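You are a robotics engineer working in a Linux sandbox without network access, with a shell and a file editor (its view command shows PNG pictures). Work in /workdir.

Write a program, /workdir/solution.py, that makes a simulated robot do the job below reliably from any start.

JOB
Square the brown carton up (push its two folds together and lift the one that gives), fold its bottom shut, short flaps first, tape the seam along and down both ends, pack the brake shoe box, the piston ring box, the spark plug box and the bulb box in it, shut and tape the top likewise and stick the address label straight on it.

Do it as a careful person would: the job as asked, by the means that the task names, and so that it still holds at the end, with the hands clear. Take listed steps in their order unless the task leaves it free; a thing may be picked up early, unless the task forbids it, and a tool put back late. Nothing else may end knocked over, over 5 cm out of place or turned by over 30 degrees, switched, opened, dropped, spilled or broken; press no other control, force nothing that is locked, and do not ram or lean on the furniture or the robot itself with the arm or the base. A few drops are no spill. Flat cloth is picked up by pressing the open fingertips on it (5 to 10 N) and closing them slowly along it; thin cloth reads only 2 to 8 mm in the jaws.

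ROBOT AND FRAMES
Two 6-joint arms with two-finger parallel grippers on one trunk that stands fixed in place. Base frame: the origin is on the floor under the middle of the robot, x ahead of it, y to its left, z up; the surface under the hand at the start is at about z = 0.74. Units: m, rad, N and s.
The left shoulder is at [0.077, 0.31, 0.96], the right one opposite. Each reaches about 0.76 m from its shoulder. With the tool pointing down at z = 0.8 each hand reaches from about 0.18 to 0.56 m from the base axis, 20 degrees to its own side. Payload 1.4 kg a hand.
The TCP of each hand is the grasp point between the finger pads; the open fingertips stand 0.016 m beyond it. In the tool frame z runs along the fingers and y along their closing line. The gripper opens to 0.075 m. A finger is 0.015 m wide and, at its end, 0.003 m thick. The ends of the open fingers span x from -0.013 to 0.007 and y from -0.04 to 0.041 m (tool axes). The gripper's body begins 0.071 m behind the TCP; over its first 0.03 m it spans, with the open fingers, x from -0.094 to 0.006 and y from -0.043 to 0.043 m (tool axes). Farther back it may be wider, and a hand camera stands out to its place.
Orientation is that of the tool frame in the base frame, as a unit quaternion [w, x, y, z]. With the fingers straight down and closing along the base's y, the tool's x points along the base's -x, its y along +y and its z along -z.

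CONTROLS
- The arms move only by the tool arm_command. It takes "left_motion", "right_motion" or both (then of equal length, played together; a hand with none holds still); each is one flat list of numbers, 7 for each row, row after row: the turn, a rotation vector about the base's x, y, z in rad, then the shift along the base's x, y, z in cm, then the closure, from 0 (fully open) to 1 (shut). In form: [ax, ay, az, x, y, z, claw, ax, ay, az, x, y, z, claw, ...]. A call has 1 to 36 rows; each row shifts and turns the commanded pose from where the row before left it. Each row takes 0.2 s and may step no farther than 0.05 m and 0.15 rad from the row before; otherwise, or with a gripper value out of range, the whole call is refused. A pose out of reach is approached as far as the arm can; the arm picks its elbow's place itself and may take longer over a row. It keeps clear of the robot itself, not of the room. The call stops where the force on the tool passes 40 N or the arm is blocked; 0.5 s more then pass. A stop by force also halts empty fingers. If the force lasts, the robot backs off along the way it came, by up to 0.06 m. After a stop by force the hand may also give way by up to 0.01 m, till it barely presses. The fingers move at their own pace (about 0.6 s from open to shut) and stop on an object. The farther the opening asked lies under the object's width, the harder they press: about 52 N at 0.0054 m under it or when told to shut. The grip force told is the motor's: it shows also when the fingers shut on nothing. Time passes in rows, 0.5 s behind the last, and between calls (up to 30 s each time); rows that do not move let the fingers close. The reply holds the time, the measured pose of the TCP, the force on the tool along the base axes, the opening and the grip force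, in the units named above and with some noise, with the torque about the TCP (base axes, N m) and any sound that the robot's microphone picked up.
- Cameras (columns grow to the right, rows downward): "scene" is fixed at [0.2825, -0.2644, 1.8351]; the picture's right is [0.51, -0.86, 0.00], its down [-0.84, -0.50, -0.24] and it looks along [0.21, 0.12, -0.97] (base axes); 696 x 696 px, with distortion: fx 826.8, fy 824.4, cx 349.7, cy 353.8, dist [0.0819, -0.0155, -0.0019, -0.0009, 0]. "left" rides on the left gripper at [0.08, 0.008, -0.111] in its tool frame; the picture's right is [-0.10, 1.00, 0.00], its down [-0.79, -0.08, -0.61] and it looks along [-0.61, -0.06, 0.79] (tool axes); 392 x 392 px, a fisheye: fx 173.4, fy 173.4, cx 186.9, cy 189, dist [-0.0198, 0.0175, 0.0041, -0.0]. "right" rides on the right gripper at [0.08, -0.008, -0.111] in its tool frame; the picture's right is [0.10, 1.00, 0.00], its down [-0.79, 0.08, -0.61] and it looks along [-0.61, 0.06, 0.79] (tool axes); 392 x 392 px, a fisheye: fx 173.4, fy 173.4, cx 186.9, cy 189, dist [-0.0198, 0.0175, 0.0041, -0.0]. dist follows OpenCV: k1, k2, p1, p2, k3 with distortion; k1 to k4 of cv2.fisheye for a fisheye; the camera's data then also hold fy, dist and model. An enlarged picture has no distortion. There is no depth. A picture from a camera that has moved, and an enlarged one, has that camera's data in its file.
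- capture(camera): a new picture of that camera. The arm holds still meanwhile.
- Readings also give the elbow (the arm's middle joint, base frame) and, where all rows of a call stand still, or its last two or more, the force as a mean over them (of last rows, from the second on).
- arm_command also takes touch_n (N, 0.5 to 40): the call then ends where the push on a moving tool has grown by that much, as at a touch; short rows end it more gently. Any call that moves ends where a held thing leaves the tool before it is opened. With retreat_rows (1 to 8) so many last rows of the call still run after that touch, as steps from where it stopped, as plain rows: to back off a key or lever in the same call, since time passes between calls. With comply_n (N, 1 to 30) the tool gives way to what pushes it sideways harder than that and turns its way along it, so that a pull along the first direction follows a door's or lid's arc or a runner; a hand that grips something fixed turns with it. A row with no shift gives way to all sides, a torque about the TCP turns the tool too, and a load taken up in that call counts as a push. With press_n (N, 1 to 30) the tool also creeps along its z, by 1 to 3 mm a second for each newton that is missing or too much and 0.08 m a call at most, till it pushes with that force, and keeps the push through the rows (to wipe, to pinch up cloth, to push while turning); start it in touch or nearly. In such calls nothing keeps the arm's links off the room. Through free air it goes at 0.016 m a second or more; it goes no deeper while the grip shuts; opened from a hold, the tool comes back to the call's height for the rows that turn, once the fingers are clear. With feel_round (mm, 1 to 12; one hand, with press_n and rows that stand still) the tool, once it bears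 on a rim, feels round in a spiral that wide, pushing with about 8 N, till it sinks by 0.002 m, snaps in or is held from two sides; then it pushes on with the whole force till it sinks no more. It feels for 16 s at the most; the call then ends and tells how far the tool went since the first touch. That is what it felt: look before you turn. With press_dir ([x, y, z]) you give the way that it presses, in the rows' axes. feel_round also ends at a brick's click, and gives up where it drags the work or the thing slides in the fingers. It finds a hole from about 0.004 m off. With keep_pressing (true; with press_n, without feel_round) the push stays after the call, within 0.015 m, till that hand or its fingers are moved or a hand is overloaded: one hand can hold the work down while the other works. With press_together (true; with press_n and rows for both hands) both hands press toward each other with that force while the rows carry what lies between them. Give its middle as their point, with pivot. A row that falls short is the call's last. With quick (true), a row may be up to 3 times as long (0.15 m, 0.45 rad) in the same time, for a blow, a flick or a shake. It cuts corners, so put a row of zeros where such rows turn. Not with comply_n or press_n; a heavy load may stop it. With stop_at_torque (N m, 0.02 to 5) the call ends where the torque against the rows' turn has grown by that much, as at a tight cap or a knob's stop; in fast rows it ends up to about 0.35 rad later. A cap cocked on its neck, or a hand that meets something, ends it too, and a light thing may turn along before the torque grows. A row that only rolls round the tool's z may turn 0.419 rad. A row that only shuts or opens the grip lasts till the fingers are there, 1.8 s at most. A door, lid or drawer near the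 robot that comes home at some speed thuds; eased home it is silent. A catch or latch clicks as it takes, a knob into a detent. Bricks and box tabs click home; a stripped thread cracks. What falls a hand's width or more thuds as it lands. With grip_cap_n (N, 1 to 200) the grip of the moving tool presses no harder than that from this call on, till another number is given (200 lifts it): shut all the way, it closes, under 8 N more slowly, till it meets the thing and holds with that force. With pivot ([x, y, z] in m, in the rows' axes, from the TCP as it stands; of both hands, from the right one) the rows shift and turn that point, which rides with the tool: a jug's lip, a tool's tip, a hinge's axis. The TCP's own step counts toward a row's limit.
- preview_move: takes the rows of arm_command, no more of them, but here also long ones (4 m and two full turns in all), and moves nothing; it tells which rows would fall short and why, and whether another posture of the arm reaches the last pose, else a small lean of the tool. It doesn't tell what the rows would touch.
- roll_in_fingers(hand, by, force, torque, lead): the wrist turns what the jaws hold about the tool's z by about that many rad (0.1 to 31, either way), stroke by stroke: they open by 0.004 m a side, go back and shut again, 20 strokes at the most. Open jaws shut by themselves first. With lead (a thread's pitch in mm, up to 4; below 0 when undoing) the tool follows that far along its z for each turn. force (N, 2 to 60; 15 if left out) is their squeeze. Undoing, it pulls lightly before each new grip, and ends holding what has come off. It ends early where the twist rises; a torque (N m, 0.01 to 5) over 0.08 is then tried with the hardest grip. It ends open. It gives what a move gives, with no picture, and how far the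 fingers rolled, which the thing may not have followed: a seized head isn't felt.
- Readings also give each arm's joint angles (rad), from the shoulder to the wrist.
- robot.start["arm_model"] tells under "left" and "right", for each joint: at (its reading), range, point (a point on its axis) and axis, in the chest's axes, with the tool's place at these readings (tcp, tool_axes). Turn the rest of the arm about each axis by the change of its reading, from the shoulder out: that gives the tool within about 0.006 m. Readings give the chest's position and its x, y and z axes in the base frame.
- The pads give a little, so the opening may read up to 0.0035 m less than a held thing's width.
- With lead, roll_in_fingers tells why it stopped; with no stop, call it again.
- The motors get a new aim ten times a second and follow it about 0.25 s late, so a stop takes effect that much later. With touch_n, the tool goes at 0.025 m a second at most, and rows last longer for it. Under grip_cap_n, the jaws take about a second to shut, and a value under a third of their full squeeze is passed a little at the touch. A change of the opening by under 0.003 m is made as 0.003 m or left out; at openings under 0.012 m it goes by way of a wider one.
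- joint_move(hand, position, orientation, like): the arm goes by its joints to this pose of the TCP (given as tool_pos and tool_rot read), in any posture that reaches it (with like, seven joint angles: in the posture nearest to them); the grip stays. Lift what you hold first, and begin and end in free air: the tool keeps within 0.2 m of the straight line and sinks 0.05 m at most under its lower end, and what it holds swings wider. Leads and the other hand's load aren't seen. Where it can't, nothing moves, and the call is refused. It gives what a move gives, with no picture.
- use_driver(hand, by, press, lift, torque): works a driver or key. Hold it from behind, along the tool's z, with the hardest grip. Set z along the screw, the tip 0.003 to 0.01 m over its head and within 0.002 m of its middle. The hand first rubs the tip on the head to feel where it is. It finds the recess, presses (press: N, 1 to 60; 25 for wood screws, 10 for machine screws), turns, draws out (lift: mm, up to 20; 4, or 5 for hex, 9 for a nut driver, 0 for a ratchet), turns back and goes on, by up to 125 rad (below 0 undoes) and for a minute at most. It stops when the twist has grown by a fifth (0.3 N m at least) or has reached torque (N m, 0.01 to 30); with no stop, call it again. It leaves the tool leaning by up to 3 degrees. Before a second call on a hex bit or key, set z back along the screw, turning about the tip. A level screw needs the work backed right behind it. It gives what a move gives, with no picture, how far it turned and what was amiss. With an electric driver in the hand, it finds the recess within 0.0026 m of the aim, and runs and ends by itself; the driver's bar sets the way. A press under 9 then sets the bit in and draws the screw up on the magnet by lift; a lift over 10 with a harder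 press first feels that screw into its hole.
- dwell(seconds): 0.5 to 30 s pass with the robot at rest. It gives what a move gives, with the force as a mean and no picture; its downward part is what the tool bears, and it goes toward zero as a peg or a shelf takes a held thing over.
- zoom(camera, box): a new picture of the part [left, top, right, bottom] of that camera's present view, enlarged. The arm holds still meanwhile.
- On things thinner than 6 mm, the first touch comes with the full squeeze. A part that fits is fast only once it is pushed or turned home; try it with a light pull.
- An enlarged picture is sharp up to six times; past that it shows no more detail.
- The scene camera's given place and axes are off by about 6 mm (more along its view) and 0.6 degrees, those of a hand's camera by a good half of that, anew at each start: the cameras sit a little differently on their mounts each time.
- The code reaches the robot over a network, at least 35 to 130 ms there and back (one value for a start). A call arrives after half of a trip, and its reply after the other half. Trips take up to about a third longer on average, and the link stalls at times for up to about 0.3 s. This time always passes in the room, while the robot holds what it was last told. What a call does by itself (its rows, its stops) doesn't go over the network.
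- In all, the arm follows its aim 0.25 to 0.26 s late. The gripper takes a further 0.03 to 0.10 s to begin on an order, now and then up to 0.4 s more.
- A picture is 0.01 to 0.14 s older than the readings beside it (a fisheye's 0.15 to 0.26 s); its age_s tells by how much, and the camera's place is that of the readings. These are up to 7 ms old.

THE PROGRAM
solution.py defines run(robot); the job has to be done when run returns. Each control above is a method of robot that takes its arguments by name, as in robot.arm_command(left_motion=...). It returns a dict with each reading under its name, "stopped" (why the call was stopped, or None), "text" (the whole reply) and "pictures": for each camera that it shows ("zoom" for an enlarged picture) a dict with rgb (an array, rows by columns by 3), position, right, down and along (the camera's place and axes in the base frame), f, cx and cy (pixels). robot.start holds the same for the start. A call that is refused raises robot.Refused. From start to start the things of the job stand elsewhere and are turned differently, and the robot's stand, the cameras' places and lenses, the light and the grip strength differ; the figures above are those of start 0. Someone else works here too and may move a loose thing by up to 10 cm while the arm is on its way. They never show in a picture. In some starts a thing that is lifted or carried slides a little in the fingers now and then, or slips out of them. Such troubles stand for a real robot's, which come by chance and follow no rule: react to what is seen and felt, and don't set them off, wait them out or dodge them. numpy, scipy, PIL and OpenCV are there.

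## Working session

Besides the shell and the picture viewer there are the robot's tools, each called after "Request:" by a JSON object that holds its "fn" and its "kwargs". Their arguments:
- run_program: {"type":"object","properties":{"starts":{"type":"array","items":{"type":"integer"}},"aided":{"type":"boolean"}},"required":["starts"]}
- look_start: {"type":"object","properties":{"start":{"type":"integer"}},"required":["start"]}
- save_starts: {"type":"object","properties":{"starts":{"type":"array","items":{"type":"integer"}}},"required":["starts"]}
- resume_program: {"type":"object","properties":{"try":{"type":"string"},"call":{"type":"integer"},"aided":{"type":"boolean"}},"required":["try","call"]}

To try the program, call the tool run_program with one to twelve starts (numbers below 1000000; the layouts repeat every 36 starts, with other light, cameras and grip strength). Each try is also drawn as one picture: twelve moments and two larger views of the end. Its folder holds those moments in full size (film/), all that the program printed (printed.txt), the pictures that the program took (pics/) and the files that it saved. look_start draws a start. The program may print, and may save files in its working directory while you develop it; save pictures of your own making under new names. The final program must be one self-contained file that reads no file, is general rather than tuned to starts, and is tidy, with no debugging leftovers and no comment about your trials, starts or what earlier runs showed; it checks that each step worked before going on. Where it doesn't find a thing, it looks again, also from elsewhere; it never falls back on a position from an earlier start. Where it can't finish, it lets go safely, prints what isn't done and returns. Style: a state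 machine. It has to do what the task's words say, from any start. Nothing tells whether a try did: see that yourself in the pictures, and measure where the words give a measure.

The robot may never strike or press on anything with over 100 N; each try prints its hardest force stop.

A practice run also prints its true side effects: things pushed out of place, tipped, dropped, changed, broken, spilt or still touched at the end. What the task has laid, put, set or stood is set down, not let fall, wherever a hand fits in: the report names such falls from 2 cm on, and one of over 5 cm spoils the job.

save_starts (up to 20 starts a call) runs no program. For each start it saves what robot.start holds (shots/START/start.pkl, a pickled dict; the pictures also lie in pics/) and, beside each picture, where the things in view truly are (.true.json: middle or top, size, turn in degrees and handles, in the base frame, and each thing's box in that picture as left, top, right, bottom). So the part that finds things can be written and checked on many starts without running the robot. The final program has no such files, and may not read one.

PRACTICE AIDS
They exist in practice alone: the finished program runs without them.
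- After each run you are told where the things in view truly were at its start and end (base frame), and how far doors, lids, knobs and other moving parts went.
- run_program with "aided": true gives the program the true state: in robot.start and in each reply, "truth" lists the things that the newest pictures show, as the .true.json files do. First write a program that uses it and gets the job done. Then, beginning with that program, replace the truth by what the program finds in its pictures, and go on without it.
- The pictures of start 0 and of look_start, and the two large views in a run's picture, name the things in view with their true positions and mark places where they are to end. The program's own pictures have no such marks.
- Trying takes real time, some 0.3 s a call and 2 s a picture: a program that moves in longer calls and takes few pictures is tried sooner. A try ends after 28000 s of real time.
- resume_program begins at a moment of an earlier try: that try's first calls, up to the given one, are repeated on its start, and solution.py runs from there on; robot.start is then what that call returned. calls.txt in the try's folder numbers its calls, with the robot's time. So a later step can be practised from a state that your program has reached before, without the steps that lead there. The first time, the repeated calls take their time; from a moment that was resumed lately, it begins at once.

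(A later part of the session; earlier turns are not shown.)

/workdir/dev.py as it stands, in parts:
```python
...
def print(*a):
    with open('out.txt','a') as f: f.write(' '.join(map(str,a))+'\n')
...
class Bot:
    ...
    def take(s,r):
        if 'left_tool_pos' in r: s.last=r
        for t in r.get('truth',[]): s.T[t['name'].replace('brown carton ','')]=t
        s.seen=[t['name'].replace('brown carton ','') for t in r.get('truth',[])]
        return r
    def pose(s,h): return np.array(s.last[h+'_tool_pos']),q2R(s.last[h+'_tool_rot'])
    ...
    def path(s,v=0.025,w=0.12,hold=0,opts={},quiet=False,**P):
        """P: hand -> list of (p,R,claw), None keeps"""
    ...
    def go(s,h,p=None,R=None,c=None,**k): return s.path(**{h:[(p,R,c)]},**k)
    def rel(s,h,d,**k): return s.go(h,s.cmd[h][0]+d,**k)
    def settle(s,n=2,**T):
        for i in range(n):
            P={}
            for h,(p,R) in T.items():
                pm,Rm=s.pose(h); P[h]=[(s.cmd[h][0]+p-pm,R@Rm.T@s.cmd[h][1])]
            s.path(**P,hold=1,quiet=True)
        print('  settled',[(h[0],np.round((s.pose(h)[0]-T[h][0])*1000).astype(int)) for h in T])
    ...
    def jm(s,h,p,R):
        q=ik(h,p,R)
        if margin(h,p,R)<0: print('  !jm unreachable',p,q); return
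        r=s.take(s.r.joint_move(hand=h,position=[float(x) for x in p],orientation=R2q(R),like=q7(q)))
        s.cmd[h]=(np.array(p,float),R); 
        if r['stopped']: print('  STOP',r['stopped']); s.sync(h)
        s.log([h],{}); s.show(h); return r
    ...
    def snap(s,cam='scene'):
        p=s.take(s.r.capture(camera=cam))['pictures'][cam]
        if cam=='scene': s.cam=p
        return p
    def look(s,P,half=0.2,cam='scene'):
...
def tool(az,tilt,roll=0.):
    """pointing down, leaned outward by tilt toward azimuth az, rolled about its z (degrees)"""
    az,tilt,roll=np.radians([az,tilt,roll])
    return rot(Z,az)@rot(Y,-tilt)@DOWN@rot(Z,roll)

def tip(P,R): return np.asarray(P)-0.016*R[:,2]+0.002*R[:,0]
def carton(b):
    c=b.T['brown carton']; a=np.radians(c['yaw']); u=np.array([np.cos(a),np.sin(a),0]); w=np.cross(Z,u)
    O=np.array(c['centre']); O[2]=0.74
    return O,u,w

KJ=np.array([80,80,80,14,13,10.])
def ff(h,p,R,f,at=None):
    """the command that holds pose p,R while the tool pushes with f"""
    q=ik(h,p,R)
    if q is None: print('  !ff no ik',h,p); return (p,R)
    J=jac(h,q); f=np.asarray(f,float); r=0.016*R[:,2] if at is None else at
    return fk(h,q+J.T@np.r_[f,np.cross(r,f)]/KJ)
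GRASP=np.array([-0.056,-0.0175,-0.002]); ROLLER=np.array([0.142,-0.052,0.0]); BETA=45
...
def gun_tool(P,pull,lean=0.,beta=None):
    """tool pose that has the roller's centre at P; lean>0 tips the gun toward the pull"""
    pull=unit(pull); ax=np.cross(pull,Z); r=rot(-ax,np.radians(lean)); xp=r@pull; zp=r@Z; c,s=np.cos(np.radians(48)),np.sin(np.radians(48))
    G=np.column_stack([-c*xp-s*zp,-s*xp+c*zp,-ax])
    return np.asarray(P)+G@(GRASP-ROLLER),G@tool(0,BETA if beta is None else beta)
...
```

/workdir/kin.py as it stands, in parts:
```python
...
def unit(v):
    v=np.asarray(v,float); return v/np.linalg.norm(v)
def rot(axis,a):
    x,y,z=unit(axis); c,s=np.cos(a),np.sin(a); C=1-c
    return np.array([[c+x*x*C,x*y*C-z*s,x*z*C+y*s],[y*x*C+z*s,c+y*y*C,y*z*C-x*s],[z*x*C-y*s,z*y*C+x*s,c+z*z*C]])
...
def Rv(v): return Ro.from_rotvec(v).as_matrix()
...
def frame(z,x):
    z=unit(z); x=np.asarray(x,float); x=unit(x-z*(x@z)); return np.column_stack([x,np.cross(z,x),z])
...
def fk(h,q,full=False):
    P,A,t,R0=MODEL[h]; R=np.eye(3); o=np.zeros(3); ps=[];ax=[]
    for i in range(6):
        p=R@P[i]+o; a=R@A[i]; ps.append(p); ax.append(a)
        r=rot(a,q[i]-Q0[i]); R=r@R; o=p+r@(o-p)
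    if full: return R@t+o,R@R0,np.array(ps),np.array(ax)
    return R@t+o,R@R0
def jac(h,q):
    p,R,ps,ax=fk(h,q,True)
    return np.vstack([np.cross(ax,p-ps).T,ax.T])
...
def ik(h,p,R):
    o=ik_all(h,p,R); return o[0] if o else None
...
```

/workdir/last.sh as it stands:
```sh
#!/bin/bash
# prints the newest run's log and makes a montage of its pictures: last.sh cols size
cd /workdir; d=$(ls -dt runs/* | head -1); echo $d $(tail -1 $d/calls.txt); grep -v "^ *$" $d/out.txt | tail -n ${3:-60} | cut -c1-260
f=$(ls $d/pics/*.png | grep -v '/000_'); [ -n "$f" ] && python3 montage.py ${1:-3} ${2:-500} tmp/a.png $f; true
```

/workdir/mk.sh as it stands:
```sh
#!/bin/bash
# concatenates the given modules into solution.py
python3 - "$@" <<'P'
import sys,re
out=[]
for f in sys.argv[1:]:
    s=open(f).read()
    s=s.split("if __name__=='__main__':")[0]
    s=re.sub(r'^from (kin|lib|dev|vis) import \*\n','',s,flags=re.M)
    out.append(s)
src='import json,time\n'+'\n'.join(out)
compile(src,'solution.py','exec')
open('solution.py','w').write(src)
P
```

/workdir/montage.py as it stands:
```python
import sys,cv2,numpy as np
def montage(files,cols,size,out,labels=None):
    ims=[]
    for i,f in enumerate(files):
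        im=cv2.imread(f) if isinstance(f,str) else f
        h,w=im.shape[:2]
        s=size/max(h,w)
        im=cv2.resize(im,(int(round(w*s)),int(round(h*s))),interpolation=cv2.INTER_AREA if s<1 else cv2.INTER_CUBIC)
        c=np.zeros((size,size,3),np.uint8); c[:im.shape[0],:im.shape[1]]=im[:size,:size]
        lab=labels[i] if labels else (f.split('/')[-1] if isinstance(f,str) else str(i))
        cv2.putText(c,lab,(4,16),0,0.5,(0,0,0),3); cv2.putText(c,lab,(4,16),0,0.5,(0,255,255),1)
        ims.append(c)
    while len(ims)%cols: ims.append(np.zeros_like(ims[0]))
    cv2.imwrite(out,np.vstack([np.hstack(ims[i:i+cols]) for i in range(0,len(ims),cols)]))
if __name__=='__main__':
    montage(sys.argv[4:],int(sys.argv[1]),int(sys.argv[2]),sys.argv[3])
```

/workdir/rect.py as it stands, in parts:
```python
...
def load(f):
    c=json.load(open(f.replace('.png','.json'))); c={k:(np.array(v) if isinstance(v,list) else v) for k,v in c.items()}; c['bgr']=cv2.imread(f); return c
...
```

View /workdir/tmp/a.png

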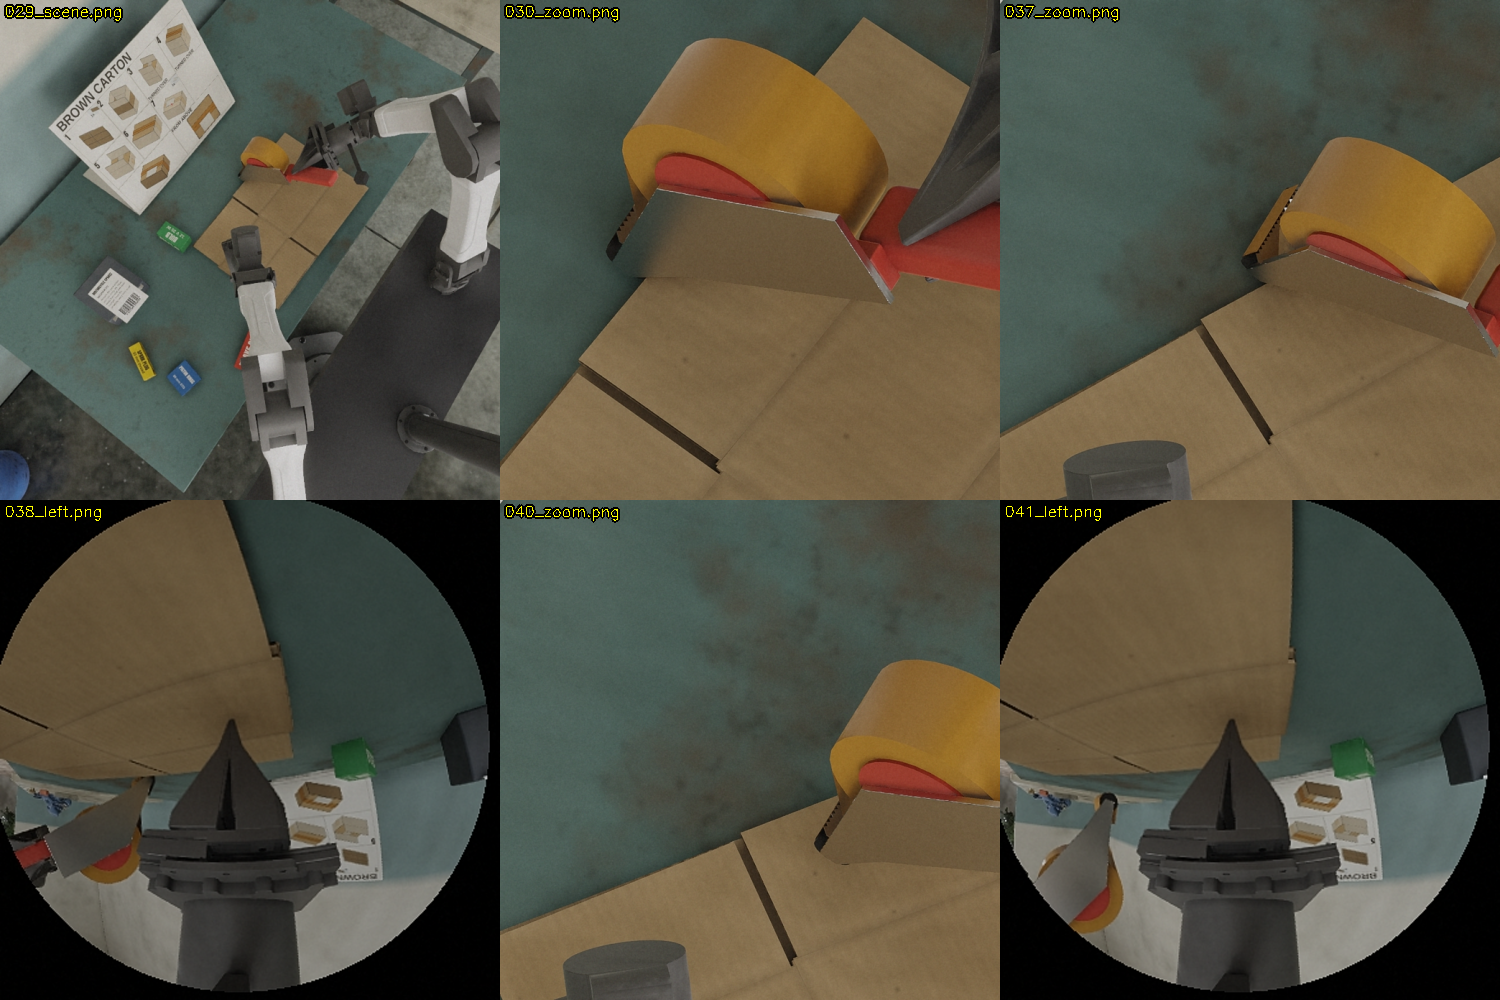

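```bash
cd /workdir; python3 - <<'E'
import pickle,json,glob,numpy as np
from kin import *
for st in range(36):
    for f in glob.glob(f'shots/{st}/pics/*scene.true.json')+glob.glob(f'shots/{st}/*scene.true.json'):
        T=json.load(open(f))
        T=T if isinstance(T,list) else T.get('things',T)
        for t in T:
            if 'gun' in t['name'] and st<12:
                a=np.radians(t['yaw']); print(st,t['size'],t['tilt'],t['foot_top_z'],rot(Z,a).T@(np.array(t['handles'][0])-t['centre']),t['centre'])
E
tail -1 runs/016_start20/log.jsonl | cut -c1-1500
```

```text
{"t": 45.1, "T": {"brown carton": {"name": "brown carton", "centre": [0.409, -0.155, 0.742], "size": [0.24, 0.101, 0.004], "yaw": -122.0, "tilt": 0, "foot_top_z": [0.74, 0.743]}, "brake shoe box": {"name": "brake shoe box", "centre": [0.313, 0.065, 0.758], "size": [0.115, 0.055, 0.036], "yaw": -76.0, "tilt": 0, "foot_top_z": [0.74, 0.776]}, "inside": {"name": "brown carton inside", "top": [0.371, -0.131, 0.828], "size": [0.228, 0.158], "yaw": -122.0}, "piston ring box": {"name": "piston ring box", "centre": [0.407, 0.212, 0.75], "size": [0.058, 0.056, 0.02], "yaw": 168.0, "tilt": 0, "foot_top_z": [0.74, 0.76]}, "spark plug box": {"name": "spark plug box", "centre": [0.509, 0.239, 0.752], "size": [0.085, 0.026, 0.024], "yaw": 155.0, "tilt": 0, "foot_top_z": [0.74, 0.764]}, "bulb box": {"name": "bulb box", "centre": [0.638, -0.043, 0.759], "size": [0.075, 0.04, 0.038], "yaw": 2.0, "tilt": 0, "foot_top_z": [0.74, 0.778]}, "address label": {"name": "address label", "centre": [0.635, 0.15, 0.815], "size": [0.076, 0.114, 0.0], "yaw": -90.0, "tilt": 0, "foot_top_z": [0.814, 0.816]}, "front bottom flap": {"name": "brown carton front bottom flap", "centre": [0.329, -0.105, 0.742], "handles": [[0.32, -0.054, 0.742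]], "moves": "turns", "axis": [0.53, 0.85, 0.0], "pivot": [0.366, -0.128, 0.742], "now": 0.1, "shut_open": [90.0, 0.0]}, "left bottom flap": {"name": "brown carton left bottom flap", "centre": [0.351, -0.078, 0.749], "handles": [[0.307, -0.083, 0.749]], "moves": "turns", "axis
```

```bash
cd /workdir; ls shots/0 shots/0/*; python3 - <<'E'
import pickle,json,glob,numpy as np
from kin import *
for st in range(14):
    for f in glob.glob(f'shots/{st}/**/*.true.json',recursive=True)[:3]:
        T=json.load(open(f))
        if isinstance(T,dict): T=[v for v in T.values() if isinstance(v,list)][0]
        for t in T:
            if 'gun' in t['name']:
                a=np.radians(t['yaw']); print(st,t['size'],t['tilt'],t['foot_top_z'],rot(Z,a).T@(np.array(t['handles'][0])-t['centre']),t['centre'])
E
```

```text
shots/0/start.pkl

shots/0:
pics
start.pkl

shots/0/pics:
000_left.json
000_left.png
000_left.true.json
000_right.json
000_right.png
000_right.true.json
000_scene.json
000_scene.png
000_scene.true.json
13 [0.307, 0.125, 0.058] 0 [0.74, 0.798] [-0.0931 -0.0182  0.    ] [0.445, -0.559, 0.769]
13 [0.307, 0.125, 0.058] 0 [0.74, 0.798] [-0.0931 -0.0182  0.    ] [0.445, -0.559, 0.769]
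13 [0.307, 0.125, 0.058] 0 [0.74, 0.798] [-0.0931 -0.0182  0.    ] [0.445, -0.559, 0.769]
```

```bash
cd /workdir; cat >> dev.py <<'E'
def gun_true(b,h='right',beta=None):
    g=b.T['red tape gun']; G=b.pose(h)[1]@tool(0,BETA if beta is None else beta).T
    a=unit(G@[-.093,-.018,0]); t=unit(np.array(g['handles'][0])-g['centre']); G=Rv(np.cross(a,t))@G
    return np.array(g['centre']),G
def gs(b,h='right'):
    c,G=gun_true(b,h); print('   roller',np.round(c+G@ROLLER,3),'handle elev %.0f'%np.degrees(np.arcsin(-G[2,0])),'axis',np.round(G[:,2],2),'' if 'red tape gun' in b.seen else '(old)',[n for n in b.seen if 'tape' in n and 'gun' not in n] or '')
def gun_ff(P,pull,lean,f,h='right'):
    p,R=gun_tool(P,pull,lean); q=ik(h,p,R)
    if q is None: print('  !ff no ik',p); return p,R
    G=R@tool(0,BETA).T; f=np.asarray(f,float); W=3.5*Z
    M=np.cross(P-p,f)+np.cross(G@(np.array([0.03,0,0])-GRASP),W)
    return fk(h,q+jac(h,q).T@np.r_[f+W,M]/KJ)
E
cat > exp.py <<'E'
from dev import *
@guard
def run(b):
    gs(b)
    b.rel('left',0.04*Z,quiet=True); b.go('left',[0.40,-0.22,0.79],tool(-50,45)); b.go('left',[0.40,-0.22,0.72],hold=1)
    b.go('right',*gun_ff(np.array([0.55,-0.32,0.79]),-X,0,0*Z),hold=1); gs(b)
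    for f in (0,4,8):
        b.go('right',*gun_ff(np.array([0.55,-0.32,0.765]),-X,0,-f*Z),v=0.01,w=0.04,hold=2); gs(b)
    b.look([0.55,-0.3,0.78],0.12)
    for i in range(1,5):
        b.go('right',*gun_ff(np.array([0.55-0.03*i,-0.32,0.765]),-X,0,-8*Z-2*X),v=0.008,hold=1); gs(b)
    b.look([0.52,-0.3,0.78],0.15); b.snap('left')
    b.go('right',*gun_ff(np.array([0.42,-0.32,0.83]),-X,0,0*Z),v=0.008,hold=1); gs(b)
    b.look([0.52,-0.3,0.78],0.15); b.snap('left')
E
./mk.sh kin.py dev.py exp.py
```

```text
(no output)
```

Request:
{"fn": "resume_program", "kwargs": {"try": "015_start20", "call": 16, "aided": true}}

```text
start 20: the program ran to its end; ended at 48 s after 18 calls; force stops 0; side effects: spares carton back is still touched; spares gun is still touched; picture: runs/017_start20/film.png
truly, at the start (base frame, m): brown carton middle [0.45, -0.165, 0.742], turned -90.0 degrees; brake shoe box middle [0.313, 0.063, 0.758], turned -77.0 degrees; brown carton inside top [0.405, -0.165, 0.828], turned -90.0 degrees; piston ring box middle [0.407, 0.212, 0.75], turned 168.0 degrees; spark plug box middle [0.509, 0.239, 0.752], turned 155.0 degrees; bulb box middle [0.638, -0.043, 0.759], turned 2.0 degrees; address label middle [0.635, 0.15, 0.815], turned -90.0 degrees; brown carton front bottom flap middle [0.356, -0.165, 0.742], turned to 0.0 degrees (shut 90.0, open 0.0); brown carton left bottom flap middle [0.36, -0.13, 0.749], turned to 0.0 degrees (shut 90.0, open 0.0); brown carton left wall middle [0.45, -0.13, 0.749], turned to 2.0 degrees (shut 90.0, open 0.0); brown carton back bottom flap middle [0.356, -0.335, 0.752], turned to 0.0 degrees (shut 90.0, open 0.0); brown carton back wall middle [0.45, -0.335, 0.752], turned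 to 178.0 degrees (shut 90.0, open 0.0); brown carton left top flap middle [0.54, -0.13, 0.749], turned to 0.0 degrees (shut 90.0, open 0.0); brown carton front top flap middle [0.544, -0.165, 0.742], turned to 0.0 degrees (shut 90.0, open 0.0); brown carton back top flap middle [0.544, -0.335, 0.752], turned to 0.0 degrees (shut 90.0, open 0.0); label feeder middle [0.661, 0.15, 0.777], turned -90.0 degrees
truly, at the end (base frame, m): brown carton middle [0.452, -0.167, 0.742], turned -91.0 degrees; brake shoe box middle [0.313, 0.063, 0.758], turned -77.0 degrees; brown carton inside top [0.408, -0.166, 0.828], turned -91.0 degrees; piston ring box middle [0.407, 0.212, 0.75], turned 168.0 degrees; spark plug box middle [0.509, 0.239, 0.752], turned 155.0 degrees; bulb box middle [0.638, -0.043, 0.759], turned 2.0 degrees; address label middle [0.635, 0.15, 0.815], turned -90.0 degrees; red tape gun middle [0.351, -0.316, 0.944], turned 0.0 degrees; brown carton front bottom flap middle [0.358, -0.166, 0.742], turned to 0.2 degrees (shut 90.0, open 0.0); brown carton back wall middle [0.45, -0.337, 0.752], turned to 178.0 degrees (shut 90.0, open 0.0); brown carton back bottom flap middle [0.356, -0.336, 0.752], turned to 0.0 degrees (shut 90.0, open 0.0); brown carton left wall middle [0.453, -0.132, 0.749], turned to 2.0 degrees (shut 90.0, open 0.0); brown carton left bottom flap middle [0.363, -0.131, 0.749], turned to 0.0 degrees (shut 90.0, open 0.0); brown carton front top flap middle [0.546, -0.168, 0.742], turned to 0.0 degrees (shut 90.0, open 0.0); brown carton back top flap middle [0.544, -0.338, 0.751], turned to 0.4 degrees (shut 90.0, open 0.0); brown carton left top flap middle [0.543, -0.133, 0.749], turned to 0.0 degrees (shut 90.0, open 0.0)
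truly, parts that move: brown carton front bottom flap turns from 90 (shut) to 0 (open) degrees: 0 at the start, 0 to 0.2 on the way, 0.2 at the end; brown carton left bottom flap turns from 90 (shut) to 0 (open) degrees: 0 at the start, 0 to 0 on the way, 0 at the end; brown carton left wall turns from 90 (shut) to 0 (open) degrees: 2 at the start, 2 to 2 on the way, 2 at the end; brown carton back bottom flap turns from 90 (shut) to 0 (open) degrees: 0 at the start, 0 to 0 on the way, 0 at the end; brown carton back wall turns from 90 (shut) to 0 (open) degrees: 178 at the start, 178 to 178 on the way, 178 at the end; brown carton left top flap turns from 90 (shut) to 0 (open) degrees: 0 at the start, 0 to 0 on the way, 0 at the end; brown carton front top flap turns from 90 (shut) to 0 (open) degrees: 0 at the start, 0 to 0 on the way, 0 at the end; brown carton back top flap turns from 90 (shut) to 0 (open) degrees: 0 at the start, 0 to 0.5 on the way, 0.4 at the end
```

```bash
cd /workdir; ./last.sh 3 500
```

```text
runs/017_start20 34 47.7 s capture
   roller [ 0.563 -0.314  0.817] handle elev 44 axis [ 0.01 -1.   -0.  ]  
29.5 | l [ 0.399 -0.212  0.796] e[-1  8  5] r[1 1 1] F[-5  7  1] w0.0
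30.9 | l [ 0.415 -0.239  0.765] e[ 15 -19  45] r[-6 -3  1] F[-3  5  6] w0.0
32.1 | r [ 0.443 -0.315  0.968] e[-4  2 -8] r[-1  4 -1] F[ 0  0 -2] w21.7
   roller [ 0.551 -0.309  0.797] handle elev 46 axis [ 0.02 -1.   -0.01]  
33.8 | r [ 0.444 -0.316  0.943] e[-3  1 -8] r[-1  4 -1] F[ 0  0 -2] w21.7
   roller [ 0.554 -0.31   0.772] handle elev 46 axis [ 0.02 -1.   -0.01]  
35.4 | r [ 0.443 -0.317  0.936] e[1 1 4] r[-1  0  0] F[0 0 0] w21.7
   roller [ 0.548 -0.313  0.763] handle elev 47 axis [ 0.01 -1.    0.  ]  
37.0 | r [ 0.442 -0.317  0.934] e[ 9  1 22] r[ 0 -6  1] F[0 0 4] w21.7
   roller [ 0.549 -0.313  0.763] handle elev 46 axis [ 0.01 -1.   -0.  ]  
39.1 | r [ 0.418 -0.318  0.931] e[23 -3 20] r[  1 -10   1] F[ 5 -2  3] w21.7
   roller [ 0.531 -0.308  0.763] handle elev 45 axis [ 0.02 -1.   -0.03]  
40.7 | r [ 0.388 -0.318  0.931] e[23 -4 18] r[  1 -10   1] F[4 0 3] w21.7
   roller [ 0.501 -0.311  0.763] handle elev 45 axis [ 0.01 -1.   -0.03]  
42.3 | r [ 0.358 -0.318  0.932] e[22 -4 17] r[  1 -10   1] F[ 4 -2  3] w21.7
   roller [ 0.47  -0.309  0.763] handle elev 45 axis [ 0.02 -1.   -0.03]  
43.9 | r [ 0.327 -0.317  0.933] e[21 -4 16] r[ 1 -9  0] F[ 3 -1  3] w21.7
   roller [ 0.438 -0.31   0.763] handle elev 45 axis [ 0.   -1.   -0.03]  
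47.5 | r [ 0.308 -0.318  0.983] e[ -9  -1 -29] r[-3  6  1] F[ 1  1 -7] w21.7
   roller [ 0.406 -0.316  0.803] handle elev 49 axis [ 0.03 -1.    0.01]  
```

View /workdir/tmp/a.png

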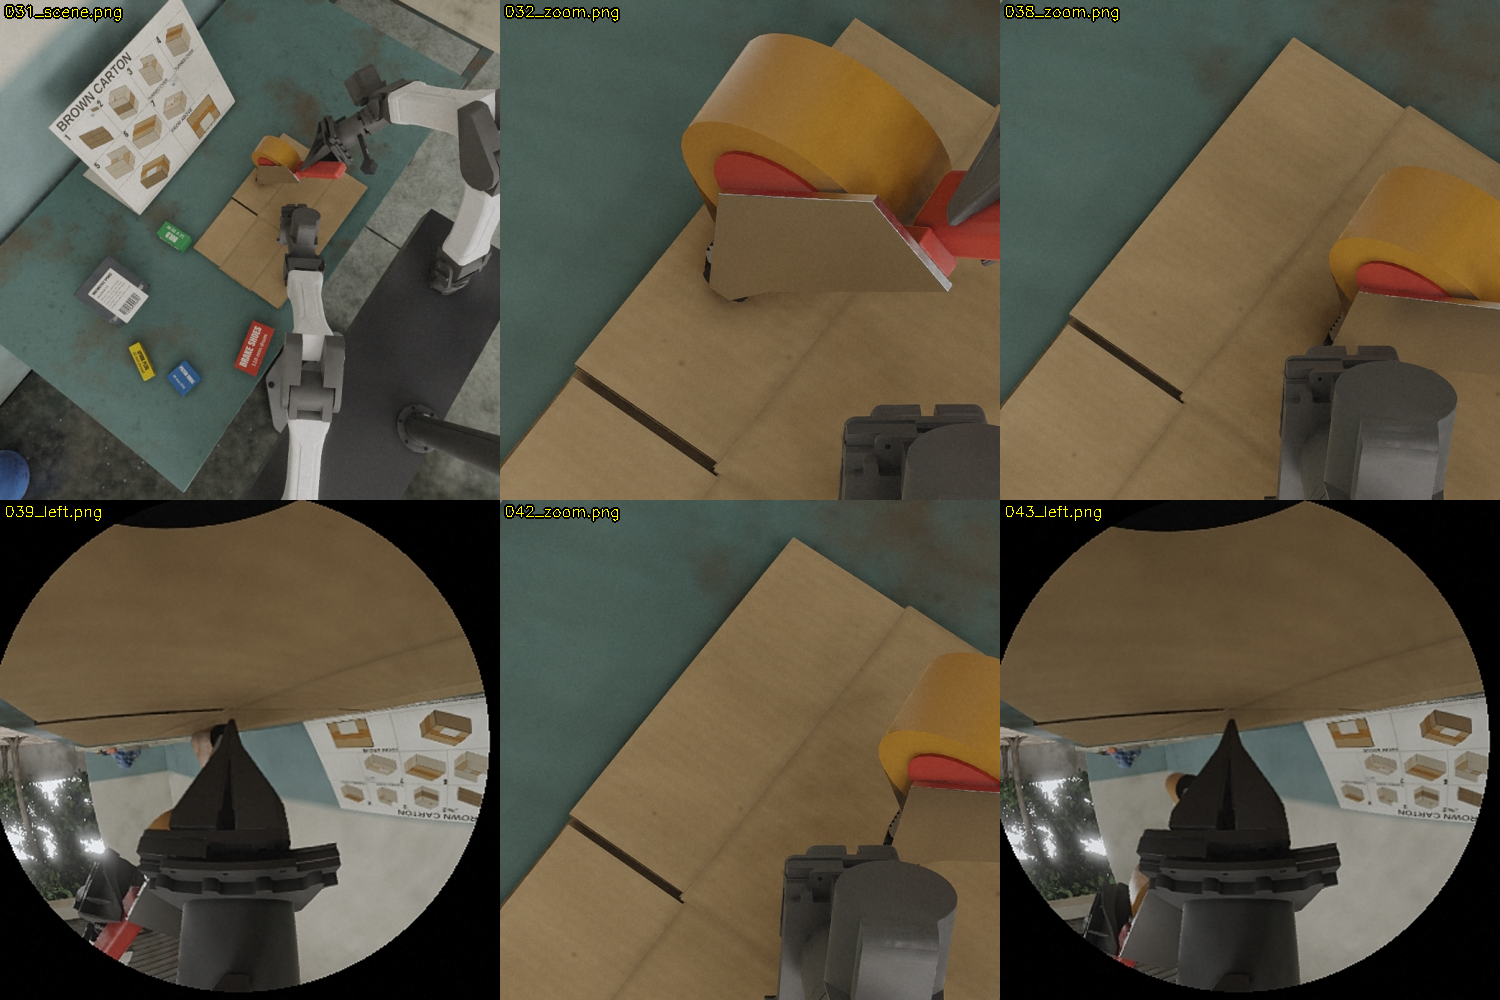

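```bash
cd /workdir; python3 - <<'E'
import pickle,json,glob,numpy as np
from kin import *
acc={}
for st in range(36):
    T=json.load(open(f'shots/{st}/pics/000_scene.true.json'))
    if isinstance(T,dict): T=[v for v in T.values() if isinstance(v,list)][0]
    T={t['name'].replace('brown carton ',''):t for t in T}
    c=T.get('brown carton')
    if not c: continue
    ws=[np.array(t['axis']) for n,t in T.items() if 'axis' in t]
    a=np.radians(c['yaw']); R=rot(Z,a); O=np.array(c['centre']); O[2]=0.74
    for n,t in T.items():
        if 'pivot' in t:
            acc.setdefault(n,[]).append(np.r_[R.T@(t['centre']-O),R.T@(t['pivot']-O),R.T@t['axis'],R.T@(t['handles'][0]-O)])
for n,v in acc.items(): print('%-20s'%n,len(v),np.round(np.mean(v,0)*1000,1))
E
cat runs/012_start20/solution.py | sed -n '/^def run(b)/,$p' | tail -30; cat runs/011_start20/solution.py | sed -n '/^def run(b)/,$p' | tail -20;  cat runs/009_start20/solution.py | sed -n '/^def run(b)/,$p' | tail -20; cut -c1-230 runs/012_start20/out.txt
```

```text
def run(b):
    O,u,w=carton(b); b.show(*H)
    b.take(b.r.dwell(seconds=1)); b.show(*H); b.state()
    for h in H:
        p,R=b.pose(h); f=-b.F(h); b.cmd[h]=ff(h,p,R,f)
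    b.show(*H)
    A=O-0.12*u; B=O+0.12*u
    pl,RL=b.pose('left'); pr,RR=b.pose('right')
    RL=frame(-Z+0.35*w+0.6*u,-w); RR=frame(-Z-0.5*u+0.3*w,-u)
    Cf=lambda t: B+0.168*(np.cos(t)*u+np.sin(t)*Z)
    t0=np.radians(b.T['left wall']['now']); off=pr-Cf(t0); print(off)
    for th in (15,25,35,50,65,80,90):
        t=np.radians(th); d=unit(A-Cf(t)); f=8
        b.path(left=[ff('left',pl,RL,f*unit(-d*[1,1,0])*0.8-4*Z)],right=[ff('right',Cf(t)+off,RR,f*d)],v=0.012); b.state()
    b.look(O+0.08*u,0.35);b.snap('right');b.snap('left')
def run(b):
    O,u,w=carton(b); b.show(*H)
    b.go('right',b.cmd['right'][0]+0.05*Z-0.008*w,v=0.01); b.state()
    for f in (18,22,26,30,30):
        r=b.path(left=[(None,)],right=[(None,)],hold=6,opts=dict(press_n=f,press_together=True)); b.state()
        if b.T['left wall']['now']>10: break
    b.look(O+0.08*u,0.35);b.snap('right')
def run(b):
    O,u,w=carton(b)
    A=O-0.12*u; B=O+0.12*u; C=B+0.168*u
    RL=frame(-Z+0.35*w+0.5*u,-w); RR=frame(-Z-0.35*u+0.3*w,-u)
    b.path(left=[(None,None,1)],right=[(None,None,1)],quiet=True)
    b.jm('left',tip(A-0.025*u+0.12*Z,RL),RL); b.jm('right',tip(C+0.025*u+0.12*Z,RR),RR)
    T=dict(left=(tip(A-0.025*u+0.02*Z,RL),RL),right=(tip(C+0.025*u+0.02*Z,RR),RR))
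    b.path(**{h:[T[h]] for h in H},hold=2); b.settle(**T)
    b.path(left=[(b.cmd['left'][0]-0.024*Z,)],right=[(b.cmd['right'][0]-0.024*Z,)],v=0.01,hold=1)
    b.path(left=[(b.cmd['left'][0]+0.025*u,)],right=[(b.cmd['right'][0]-0.025*u,)],v=0.01); b.state()
    b.snap('left'); b.snap('right')
    for i in range(6):
        b.path(left=[(b.cmd['left'][0]+0.01*u,)],right=[(b.cmd['right'][0]-0.01*u,)],v=0.005); b.state()
    b.look(O+0.08*u,0.35);b.snap('left'); b.snap('right')
22.3 | l [ 0.448 -0.053  0.756] e[ 8 22 19] r[16  4  4] F[-9 25 17] w0.0 | r [ 0.483 -0.454  0.788] e[ 46 -45  -4] r[-20  -9 -10] F[  2 -23   2] w0.0
23.9 | l [ 0.448 -0.053  0.756] e[ 8 22 19] r[16  4  4] F[-8 25 17] w0.0 | r [ 0.484 -0.453  0.789] e[ 47 -44  -3] r[-20  -9 -10] F[  2 -22   2] w0.0
   carton [0.462, -0.172, 0.742] -85.0 0  bbf=0 btf=0 bw=166 fbf=0 ftf=0 lbf=0 ltf=0 lw=14
23.9 | l [ 0.448 -0.053  0.756] e[-10 108 -23] r[20  8  4] F[-8 25 17] w0.0 | r [ 0.484 -0.453  0.789] e[  51 -119   16] r[-21 -10 -12] F[  2 -22   2] w0.0
[-0.0022  0.0005  0.0082]
26.2 | l [ 0.448 -0.044  0.753] e[10 27 -4] r[6 0 2] F[ 2  8 13] w0.0 | r [ 0.493 -0.462  0.795] e[ 19 -44   3] r[-11  -5  -3] F[-4 -2  0] w0.0
   carton [0.462, -0.171, 0.743] -85.0 1  bbf=0 btf=0 bw=166 fbf=0 ftf=0 lbf=0 ltf=0 lw=13
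27.4 | l [ 0.448 -0.044  0.753] e[10 27 -4] r[6 0 2] F[ 1  7 13] w0.0 | r [ 0.491 -0.46   0.805] e[ 18 -51 -13] r[-11  -5  -3] F[  5 -10   0] w0.0
   carton [0.461, -0.171, 0.746] -85.0 1  bbf=0 btf=0 bw=166 fbf=0 ftf=0 lbf=0 ltf=0 lw=13
28.6 | l [ 0.448 -0.044  0.753] e[10 27 -4] r[6 0 2] F[ 2  9 13] w0.0 | r [ 0.491 -0.453  0.835] e[ 20 -57  -7] r[-11  -6  -3] F[  5 -12   1] w0.0
   carton [0.462, -0.17, 0.755] -85.0 6  bbf=0 btf=0 bw=165 fbf=0 ftf=0 lbf=0 ltf=0 lw=14
30.1 | l [ 0.448 -0.045  0.753] e[10 27 -4] r[5 0 2] F[ 1  6 12] w0.0 | r [ 0.482 -0.397  0.871] e[ 14 -27  -1] r[-6 -3 -2] F[ 4 -4  0] w0.0
   carton [0.461, -0.172, 0.743] -85.0 0  bbf=0 btf=0 bw=126 fbf=0 ftf=0 lbf=0 ltf=0 lw=53
31.4 | l [ 0.448 -0.045  0.753] e[10 27 -4] r[5 0 2] F[ 1  7 12] w0.0 | r [ 0.471 -0.349  0.89 ] e[  7 -13  -3] r[-2 -1 -1] F[ 5 -3 -1] w0.0
   carton [0.458, -0.171, 0.765] -86.0 10  bbf=0 btf=0 bw=126 fbf=0 ftf=0 lbf=0 ltf=0 lw=54
32.9 | l [ 0.448 -0.045  0.753] e[10 27 -4] r[5 0 2] F[ 1  7 12] w0.0 | r [ 0.462 -0.308  0.902] e[  3 -11  -2] r[-2  1 -1] F[ 6 -3  0] w0.0
   carton [0.457, -0.163, 0.793] -87.0 24  bbf=0 btf=0 bw=137 fbf=0 ftf=0 lbf=0 ltf=0 lw=42
34.1 | l [ 0.448 -0.044  0.752] e[10 27 -4] r[5 0 2] F[ 1  7 12] w0.0 | r [ 0.459 -0.291  0.91 ] e[  4 -20   5] r[-2  0 -3] F[ 4 -7  4] w0.0
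   carton [0.456, -0.159, 0.802] -87.0 29  bbf=0 btf=0 bw=140 fbf=1 ftf=0 lbf=0 ltf=0 lw=39Traceback (most recent call last):
  File "<stdin>", line 14, in <module>
KeyError: 'handles'
```

```bash
cd /workdir; python3 - <<'E'
import pickle,json,glob,numpy as np
from kin import *
acc={}
for st in range(36):
    T=json.load(open(f'shots/{st}/pics/000_scene.true.json'))
    if isinstance(T,dict): T=[v for v in T.values() if isinstance(v,list)][0]
    T={t['name'].replace('brown carton ',''):t for t in T}
    c=T.get('brown carton')
    if not c: continue
    a=np.radians(c['yaw']); R=rot(Z,a); O=np.array(c['centre']); O[2]=0.74
    for n,t in T.items():
        if 'pivot' in t:
            acc.setdefault(n,[]).append(np.r_[R.T@(t['centre']-O),R.T@(t['pivot']-O),R.T@t['axis'],R.T@(t.get('handles',[O])[0]-O)])
for n,v in acc.items(): print('%-18s'%n,len(v),' '.join('%.1f'%x for x in np.mean(v,0)*1000))
E
```

```text
left bottom flap   34 -35.2 -89.9 9.0 -35.1 -46.8 9.0 1000.3 -0.2 30.0 -8.0 -124.7 10.0
front bottom flap  34 -0.1 -93.9 2.0 -0.1 -50.7 2.0 -1000.9 0.4 0.0 -39.1 -128.7 2.0
left wall          34 -35.2 0.0 9.0 49.9 0.0 10.0 -0.4 -1000.9 0.0 0.0 0.0 0.0
left top flap      34 -35.1 89.9 9.0 -35.2 46.8 9.0 -1000.3 0.2 -30.0 -35.1 124.7 9.0
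front top flap     34 -0.0 93.9 2.0 -0.0 50.7 2.0 1000.9 -0.4 0.0 0.1 128.6 2.0
back bottom flap   34 169.8 -94.0 12.0 170.0 -50.8 12.0 1000.9 -0.4 0.0 208.8 -128.7 12.0
back wall          34 169.8 0.0 12.0 289.8 -0.0 10.0 -0.4 -1000.9 0.0 0.0 0.0 0.0
back top flap      32 169.9 93.8 12.0 169.9 50.5 12.0 -1000.9 0.6 0.0 169.9 128.4 12.0
right bottom flap  2 204.0 -91.4 5.0 204.2 -48.2 5.0 -998.4 5.3 -30.0 176.7 -125.8 4.0
right wall         1 205.6 0.7 5.0 120.2 -0.1 3.0 -2.0 -999.6 0.0 0.0 0.0 0.0
```

```bash
cd /workdir; for r in 013_start34 014_start20; do ls runs/$r/pics; done; cat s1.py | head -30
```

```text
000_left.json
000_left.png
000_right.json
000_right.png
000_scene.json
000_scene.png
003_zoom.json
003_zoom.png
005_zoom.json
005_zoom.png
008_zoom.json
008_zoom.png
000_left.json
000_left.png
000_right.json
000_right.png
000_scene.json
000_scene.png
011_right.json
011_right.png
013_right.json
013_right.png
017_right.json
017_right.png
018_zoom.json
018_zoom.png
021_zoom.json
021_zoom.png
import builtins
from dev import *
print=builtins.print
for h,c in (('right',(0.45,-0.15)),('left',(0.42,-0.05))):
 for beta in (-30,0,45):
  for az in (90,135,180,225,270) if h=='right' else (45,90,135,270):
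    print(h,beta,az,end=' ')
    for top,s,dz in [(0.845,-0.135,-0.05),(0.925,0,0.012),(0.925,0.135,-0.05)]:
        q=ik(h,*gun_tool(np.array([*c,top+dz])+s*azv(az),azv(az),0,beta)); print(None if q is None else np.round(np.degrees(q-[0,0,0,0,np.pi/2,0])).astype(int),end=' ')
    print()
```

```bash
cd /workdir; python3 montage.py 3 600 tmp/a.png runs/013_start34/pics/003_zoom.png runs/014_start20/pics/011_right.png runs/014_start20/pics/013_right.png runs/014_start20/pics/018_zoom.png runs/014_start20/pics/021_zoom.png runs/013_start34/pics/005_zoom.png
```

```text
(no output)
```

View /workdir/tmp/a.png

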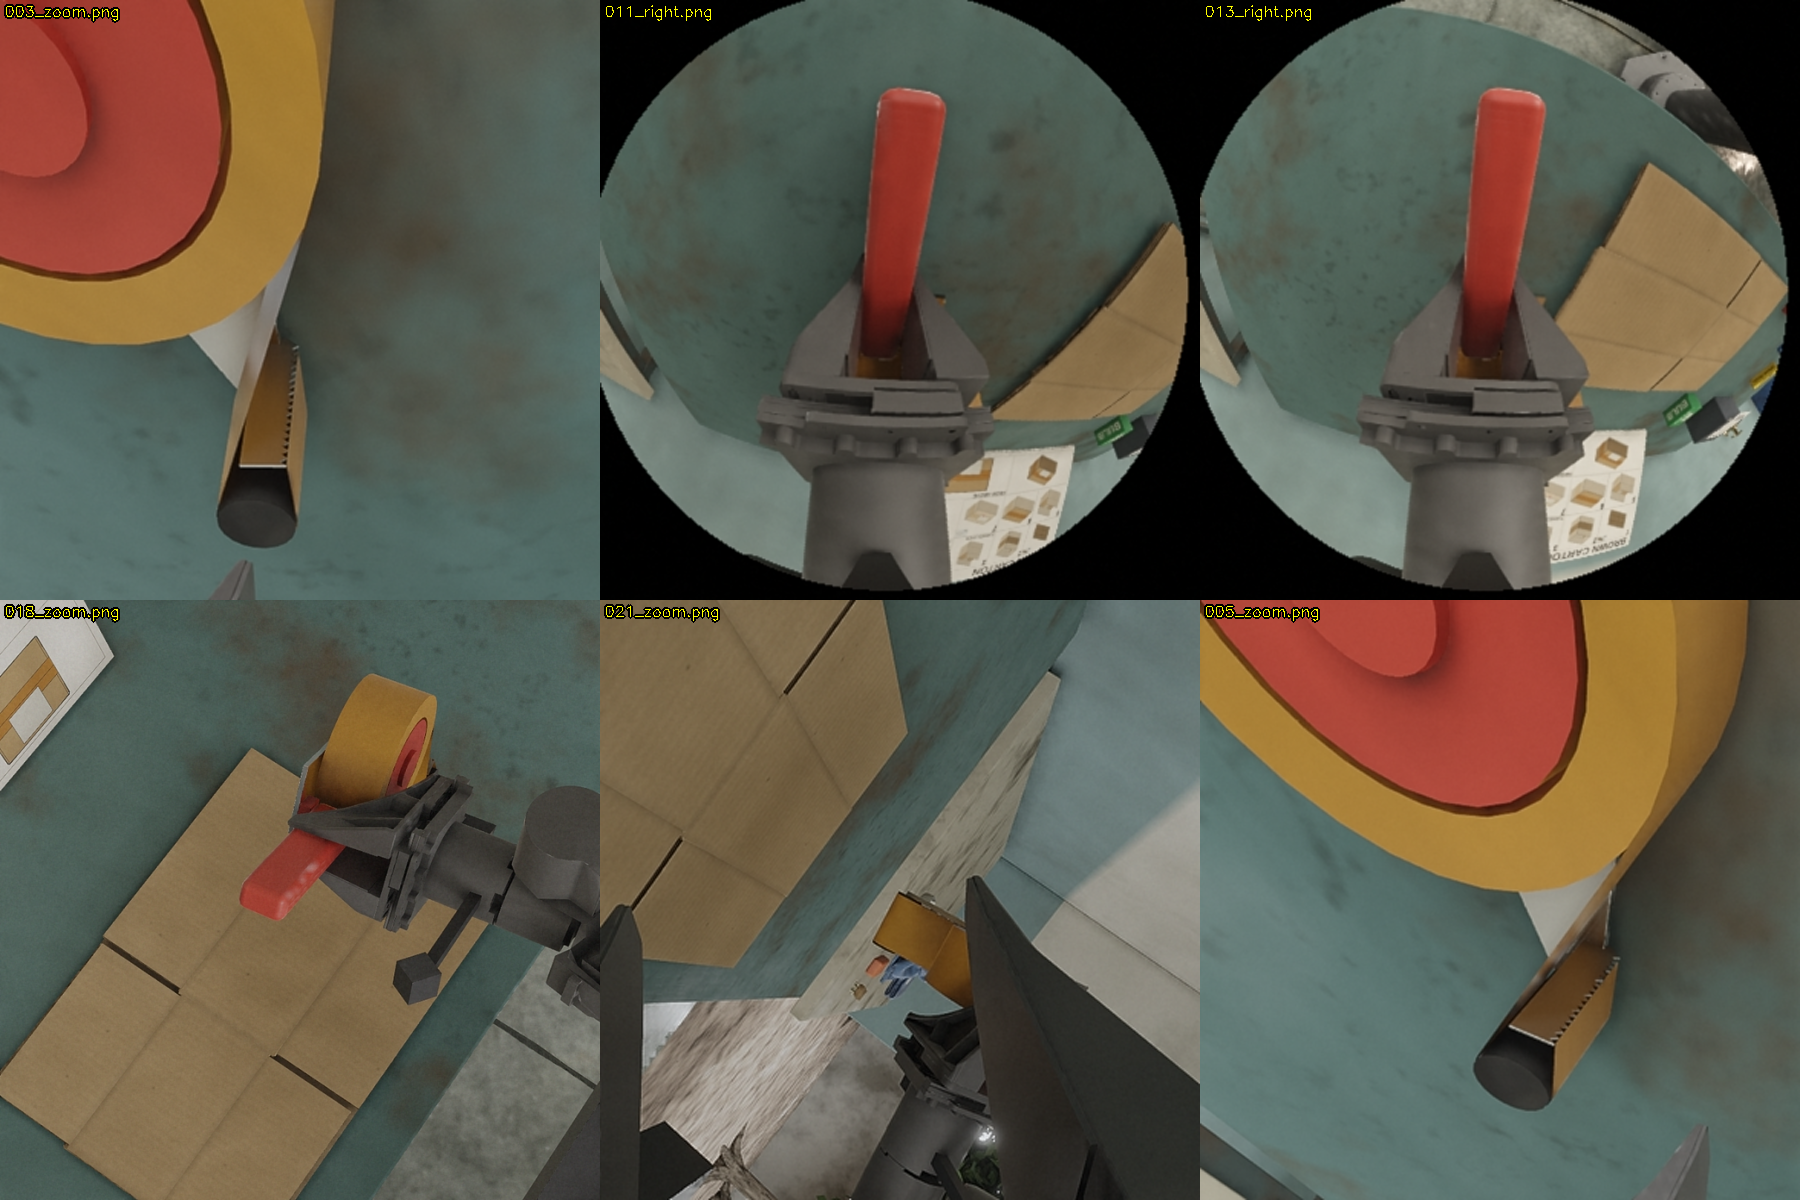

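```bash
cd /workdir; cat >> dev.py <<'E'
def cpose(b):
    """carton frame (u,t,n), middle of the front wall, opening angle"""
    th=[b.T[n]['now'] if n!='back wall' else 180-b.T[n]['now'] for n in ('left wall','back wall') if n in b.seen] or [b.T['left wall']['now']]
    t=np.radians(th[0]); e=np.array([np.cos(t),0,np.sin(t)]); m=np.array([-np.sin(t),0,np.cos(t)]); A=np.array([-.12,0,.0015]); B=A+.24*X
    M={'brown carton':('centre',0*X),'left wall':('centre',A+.085*e+.0015*m),'right wall':('centre',B+.085*e-.0015*m),'back wall':('centre',A+.17*e+.12*X+.0015*Z)}
    for s,nm in ((-1,'bottom'),(1,'top')):
        M['front %s flap'%nm]=('pivot',s*.0507*Y); M['back %s flap'%nm]=('pivot',M['back wall'][1]+s*.0507*Y)
        for k in ('left','right'): M['%s %s flap'%(k,nm)]=('pivot',M[k+' wall'][1]+s*.0468*Y)
    ns=[n for n in M if n in b.seen]; P=np.array([M[n][1] for n in ns]); Q=np.array([b.T[n][M[n][0]] for n in ns])
    if len(ns)<3: print('  !cpose few',ns)
    r,_=Ro.align_vectors(Q-Q.mean(0),P-P.mean(0)); R=r.as_matrix()
    return Q.mean(0)-R@P.mean(0),R,np.degrees(t)
def cs(b):
    O,R,t=cpose(b); print('   C mid',np.round(O+.0865*R[:,2],3),'u',np.round(R[:,0],2),'t',np.round(R[:,1],2),'th %.0f'%t,' '.join('%s=%d%s'%(''.join(w[0] for w in n.split()[:2]),t['now'],'' if n in b.seen else '?') for n,t in sorted(b.T.items()) if 'flap' in n and abs(t['now'])>1.5))
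E
cat > exp.py <<'E'
from dev import *
@guard
def run(b):
    O,u,w=carton(b)
    A=O-0.122*u; B=O+0.12*u; C=B+0.172*u
    RL=lambda a: frame(-Z+0.2*w+np.tan(np.radians(a))*u,-w); RR=lambda a: frame(-Z-np.tan(np.radians(a))*u+0.3*w,-w)
    b.path(left=[(None,None,1)],right=[(None,None,1)],quiet=True)
    b.jm('left',tip(A-0.025*u+0.12*Z,RL(35)),RL(35)); b.jm('right',tip(C+0.025*u+0.12*Z,RR(25)),RR(25))
    T=dict(left=(tip(A-0.025*u+0.02*Z,RL(35)),RL(35)),right=(tip(C+0.025*u+0.02*Z,RR(25)),RR(25)))
    b.path(**{h:[T[h]] for h in H},hold=2); b.settle(**T)
    b.path(left=[(b.cmd['left'][0]-0.022*Z,)],right=[(b.cmd['right'][0]-0.022*Z,)],v=0.01,hold=1)
    zl,zr=[b.pose(h)[0][2]-T[h][0][2]+0.02 for h in H]; print(zl,zr)
    def pose(th,f):
        t=np.radians(th); c=B+0.175*(np.cos(t)*u+np.sin(t)*Z)+zr*Z; d=unit(A-c); l=RL(np.interp(th,[10,50],[35,58])); r=RR(np.interp(th,[30,90],[25,5]))
        return dict(left=[ff('left',tip(A-0.003*u+zl*Z,l),l,f*u*0.8-4*Z)],right=[ff('right',tip(c,r),r,f*d-(2*Z if th<1 else 0))])
    for th,f in ((0,5),(0,15),(0,26),(10,27),(20,20),(30,14),(45,10),(60,8),(75,7),(90,6),(100,6)):
        b.path(**pose(th,f),v=0.012,w=0.08); cs(b)
    b.look(O+0.08*u,0.35)
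    b.rel('right',0.1*u+0.08*Z); cs(b); b.take(b.r.dwell(seconds=5)); cs(b)
    b.look(O+0.08*u,0.35)
E
./mk.sh kin.py dev.py exp.py
```

```text
(no output)
```

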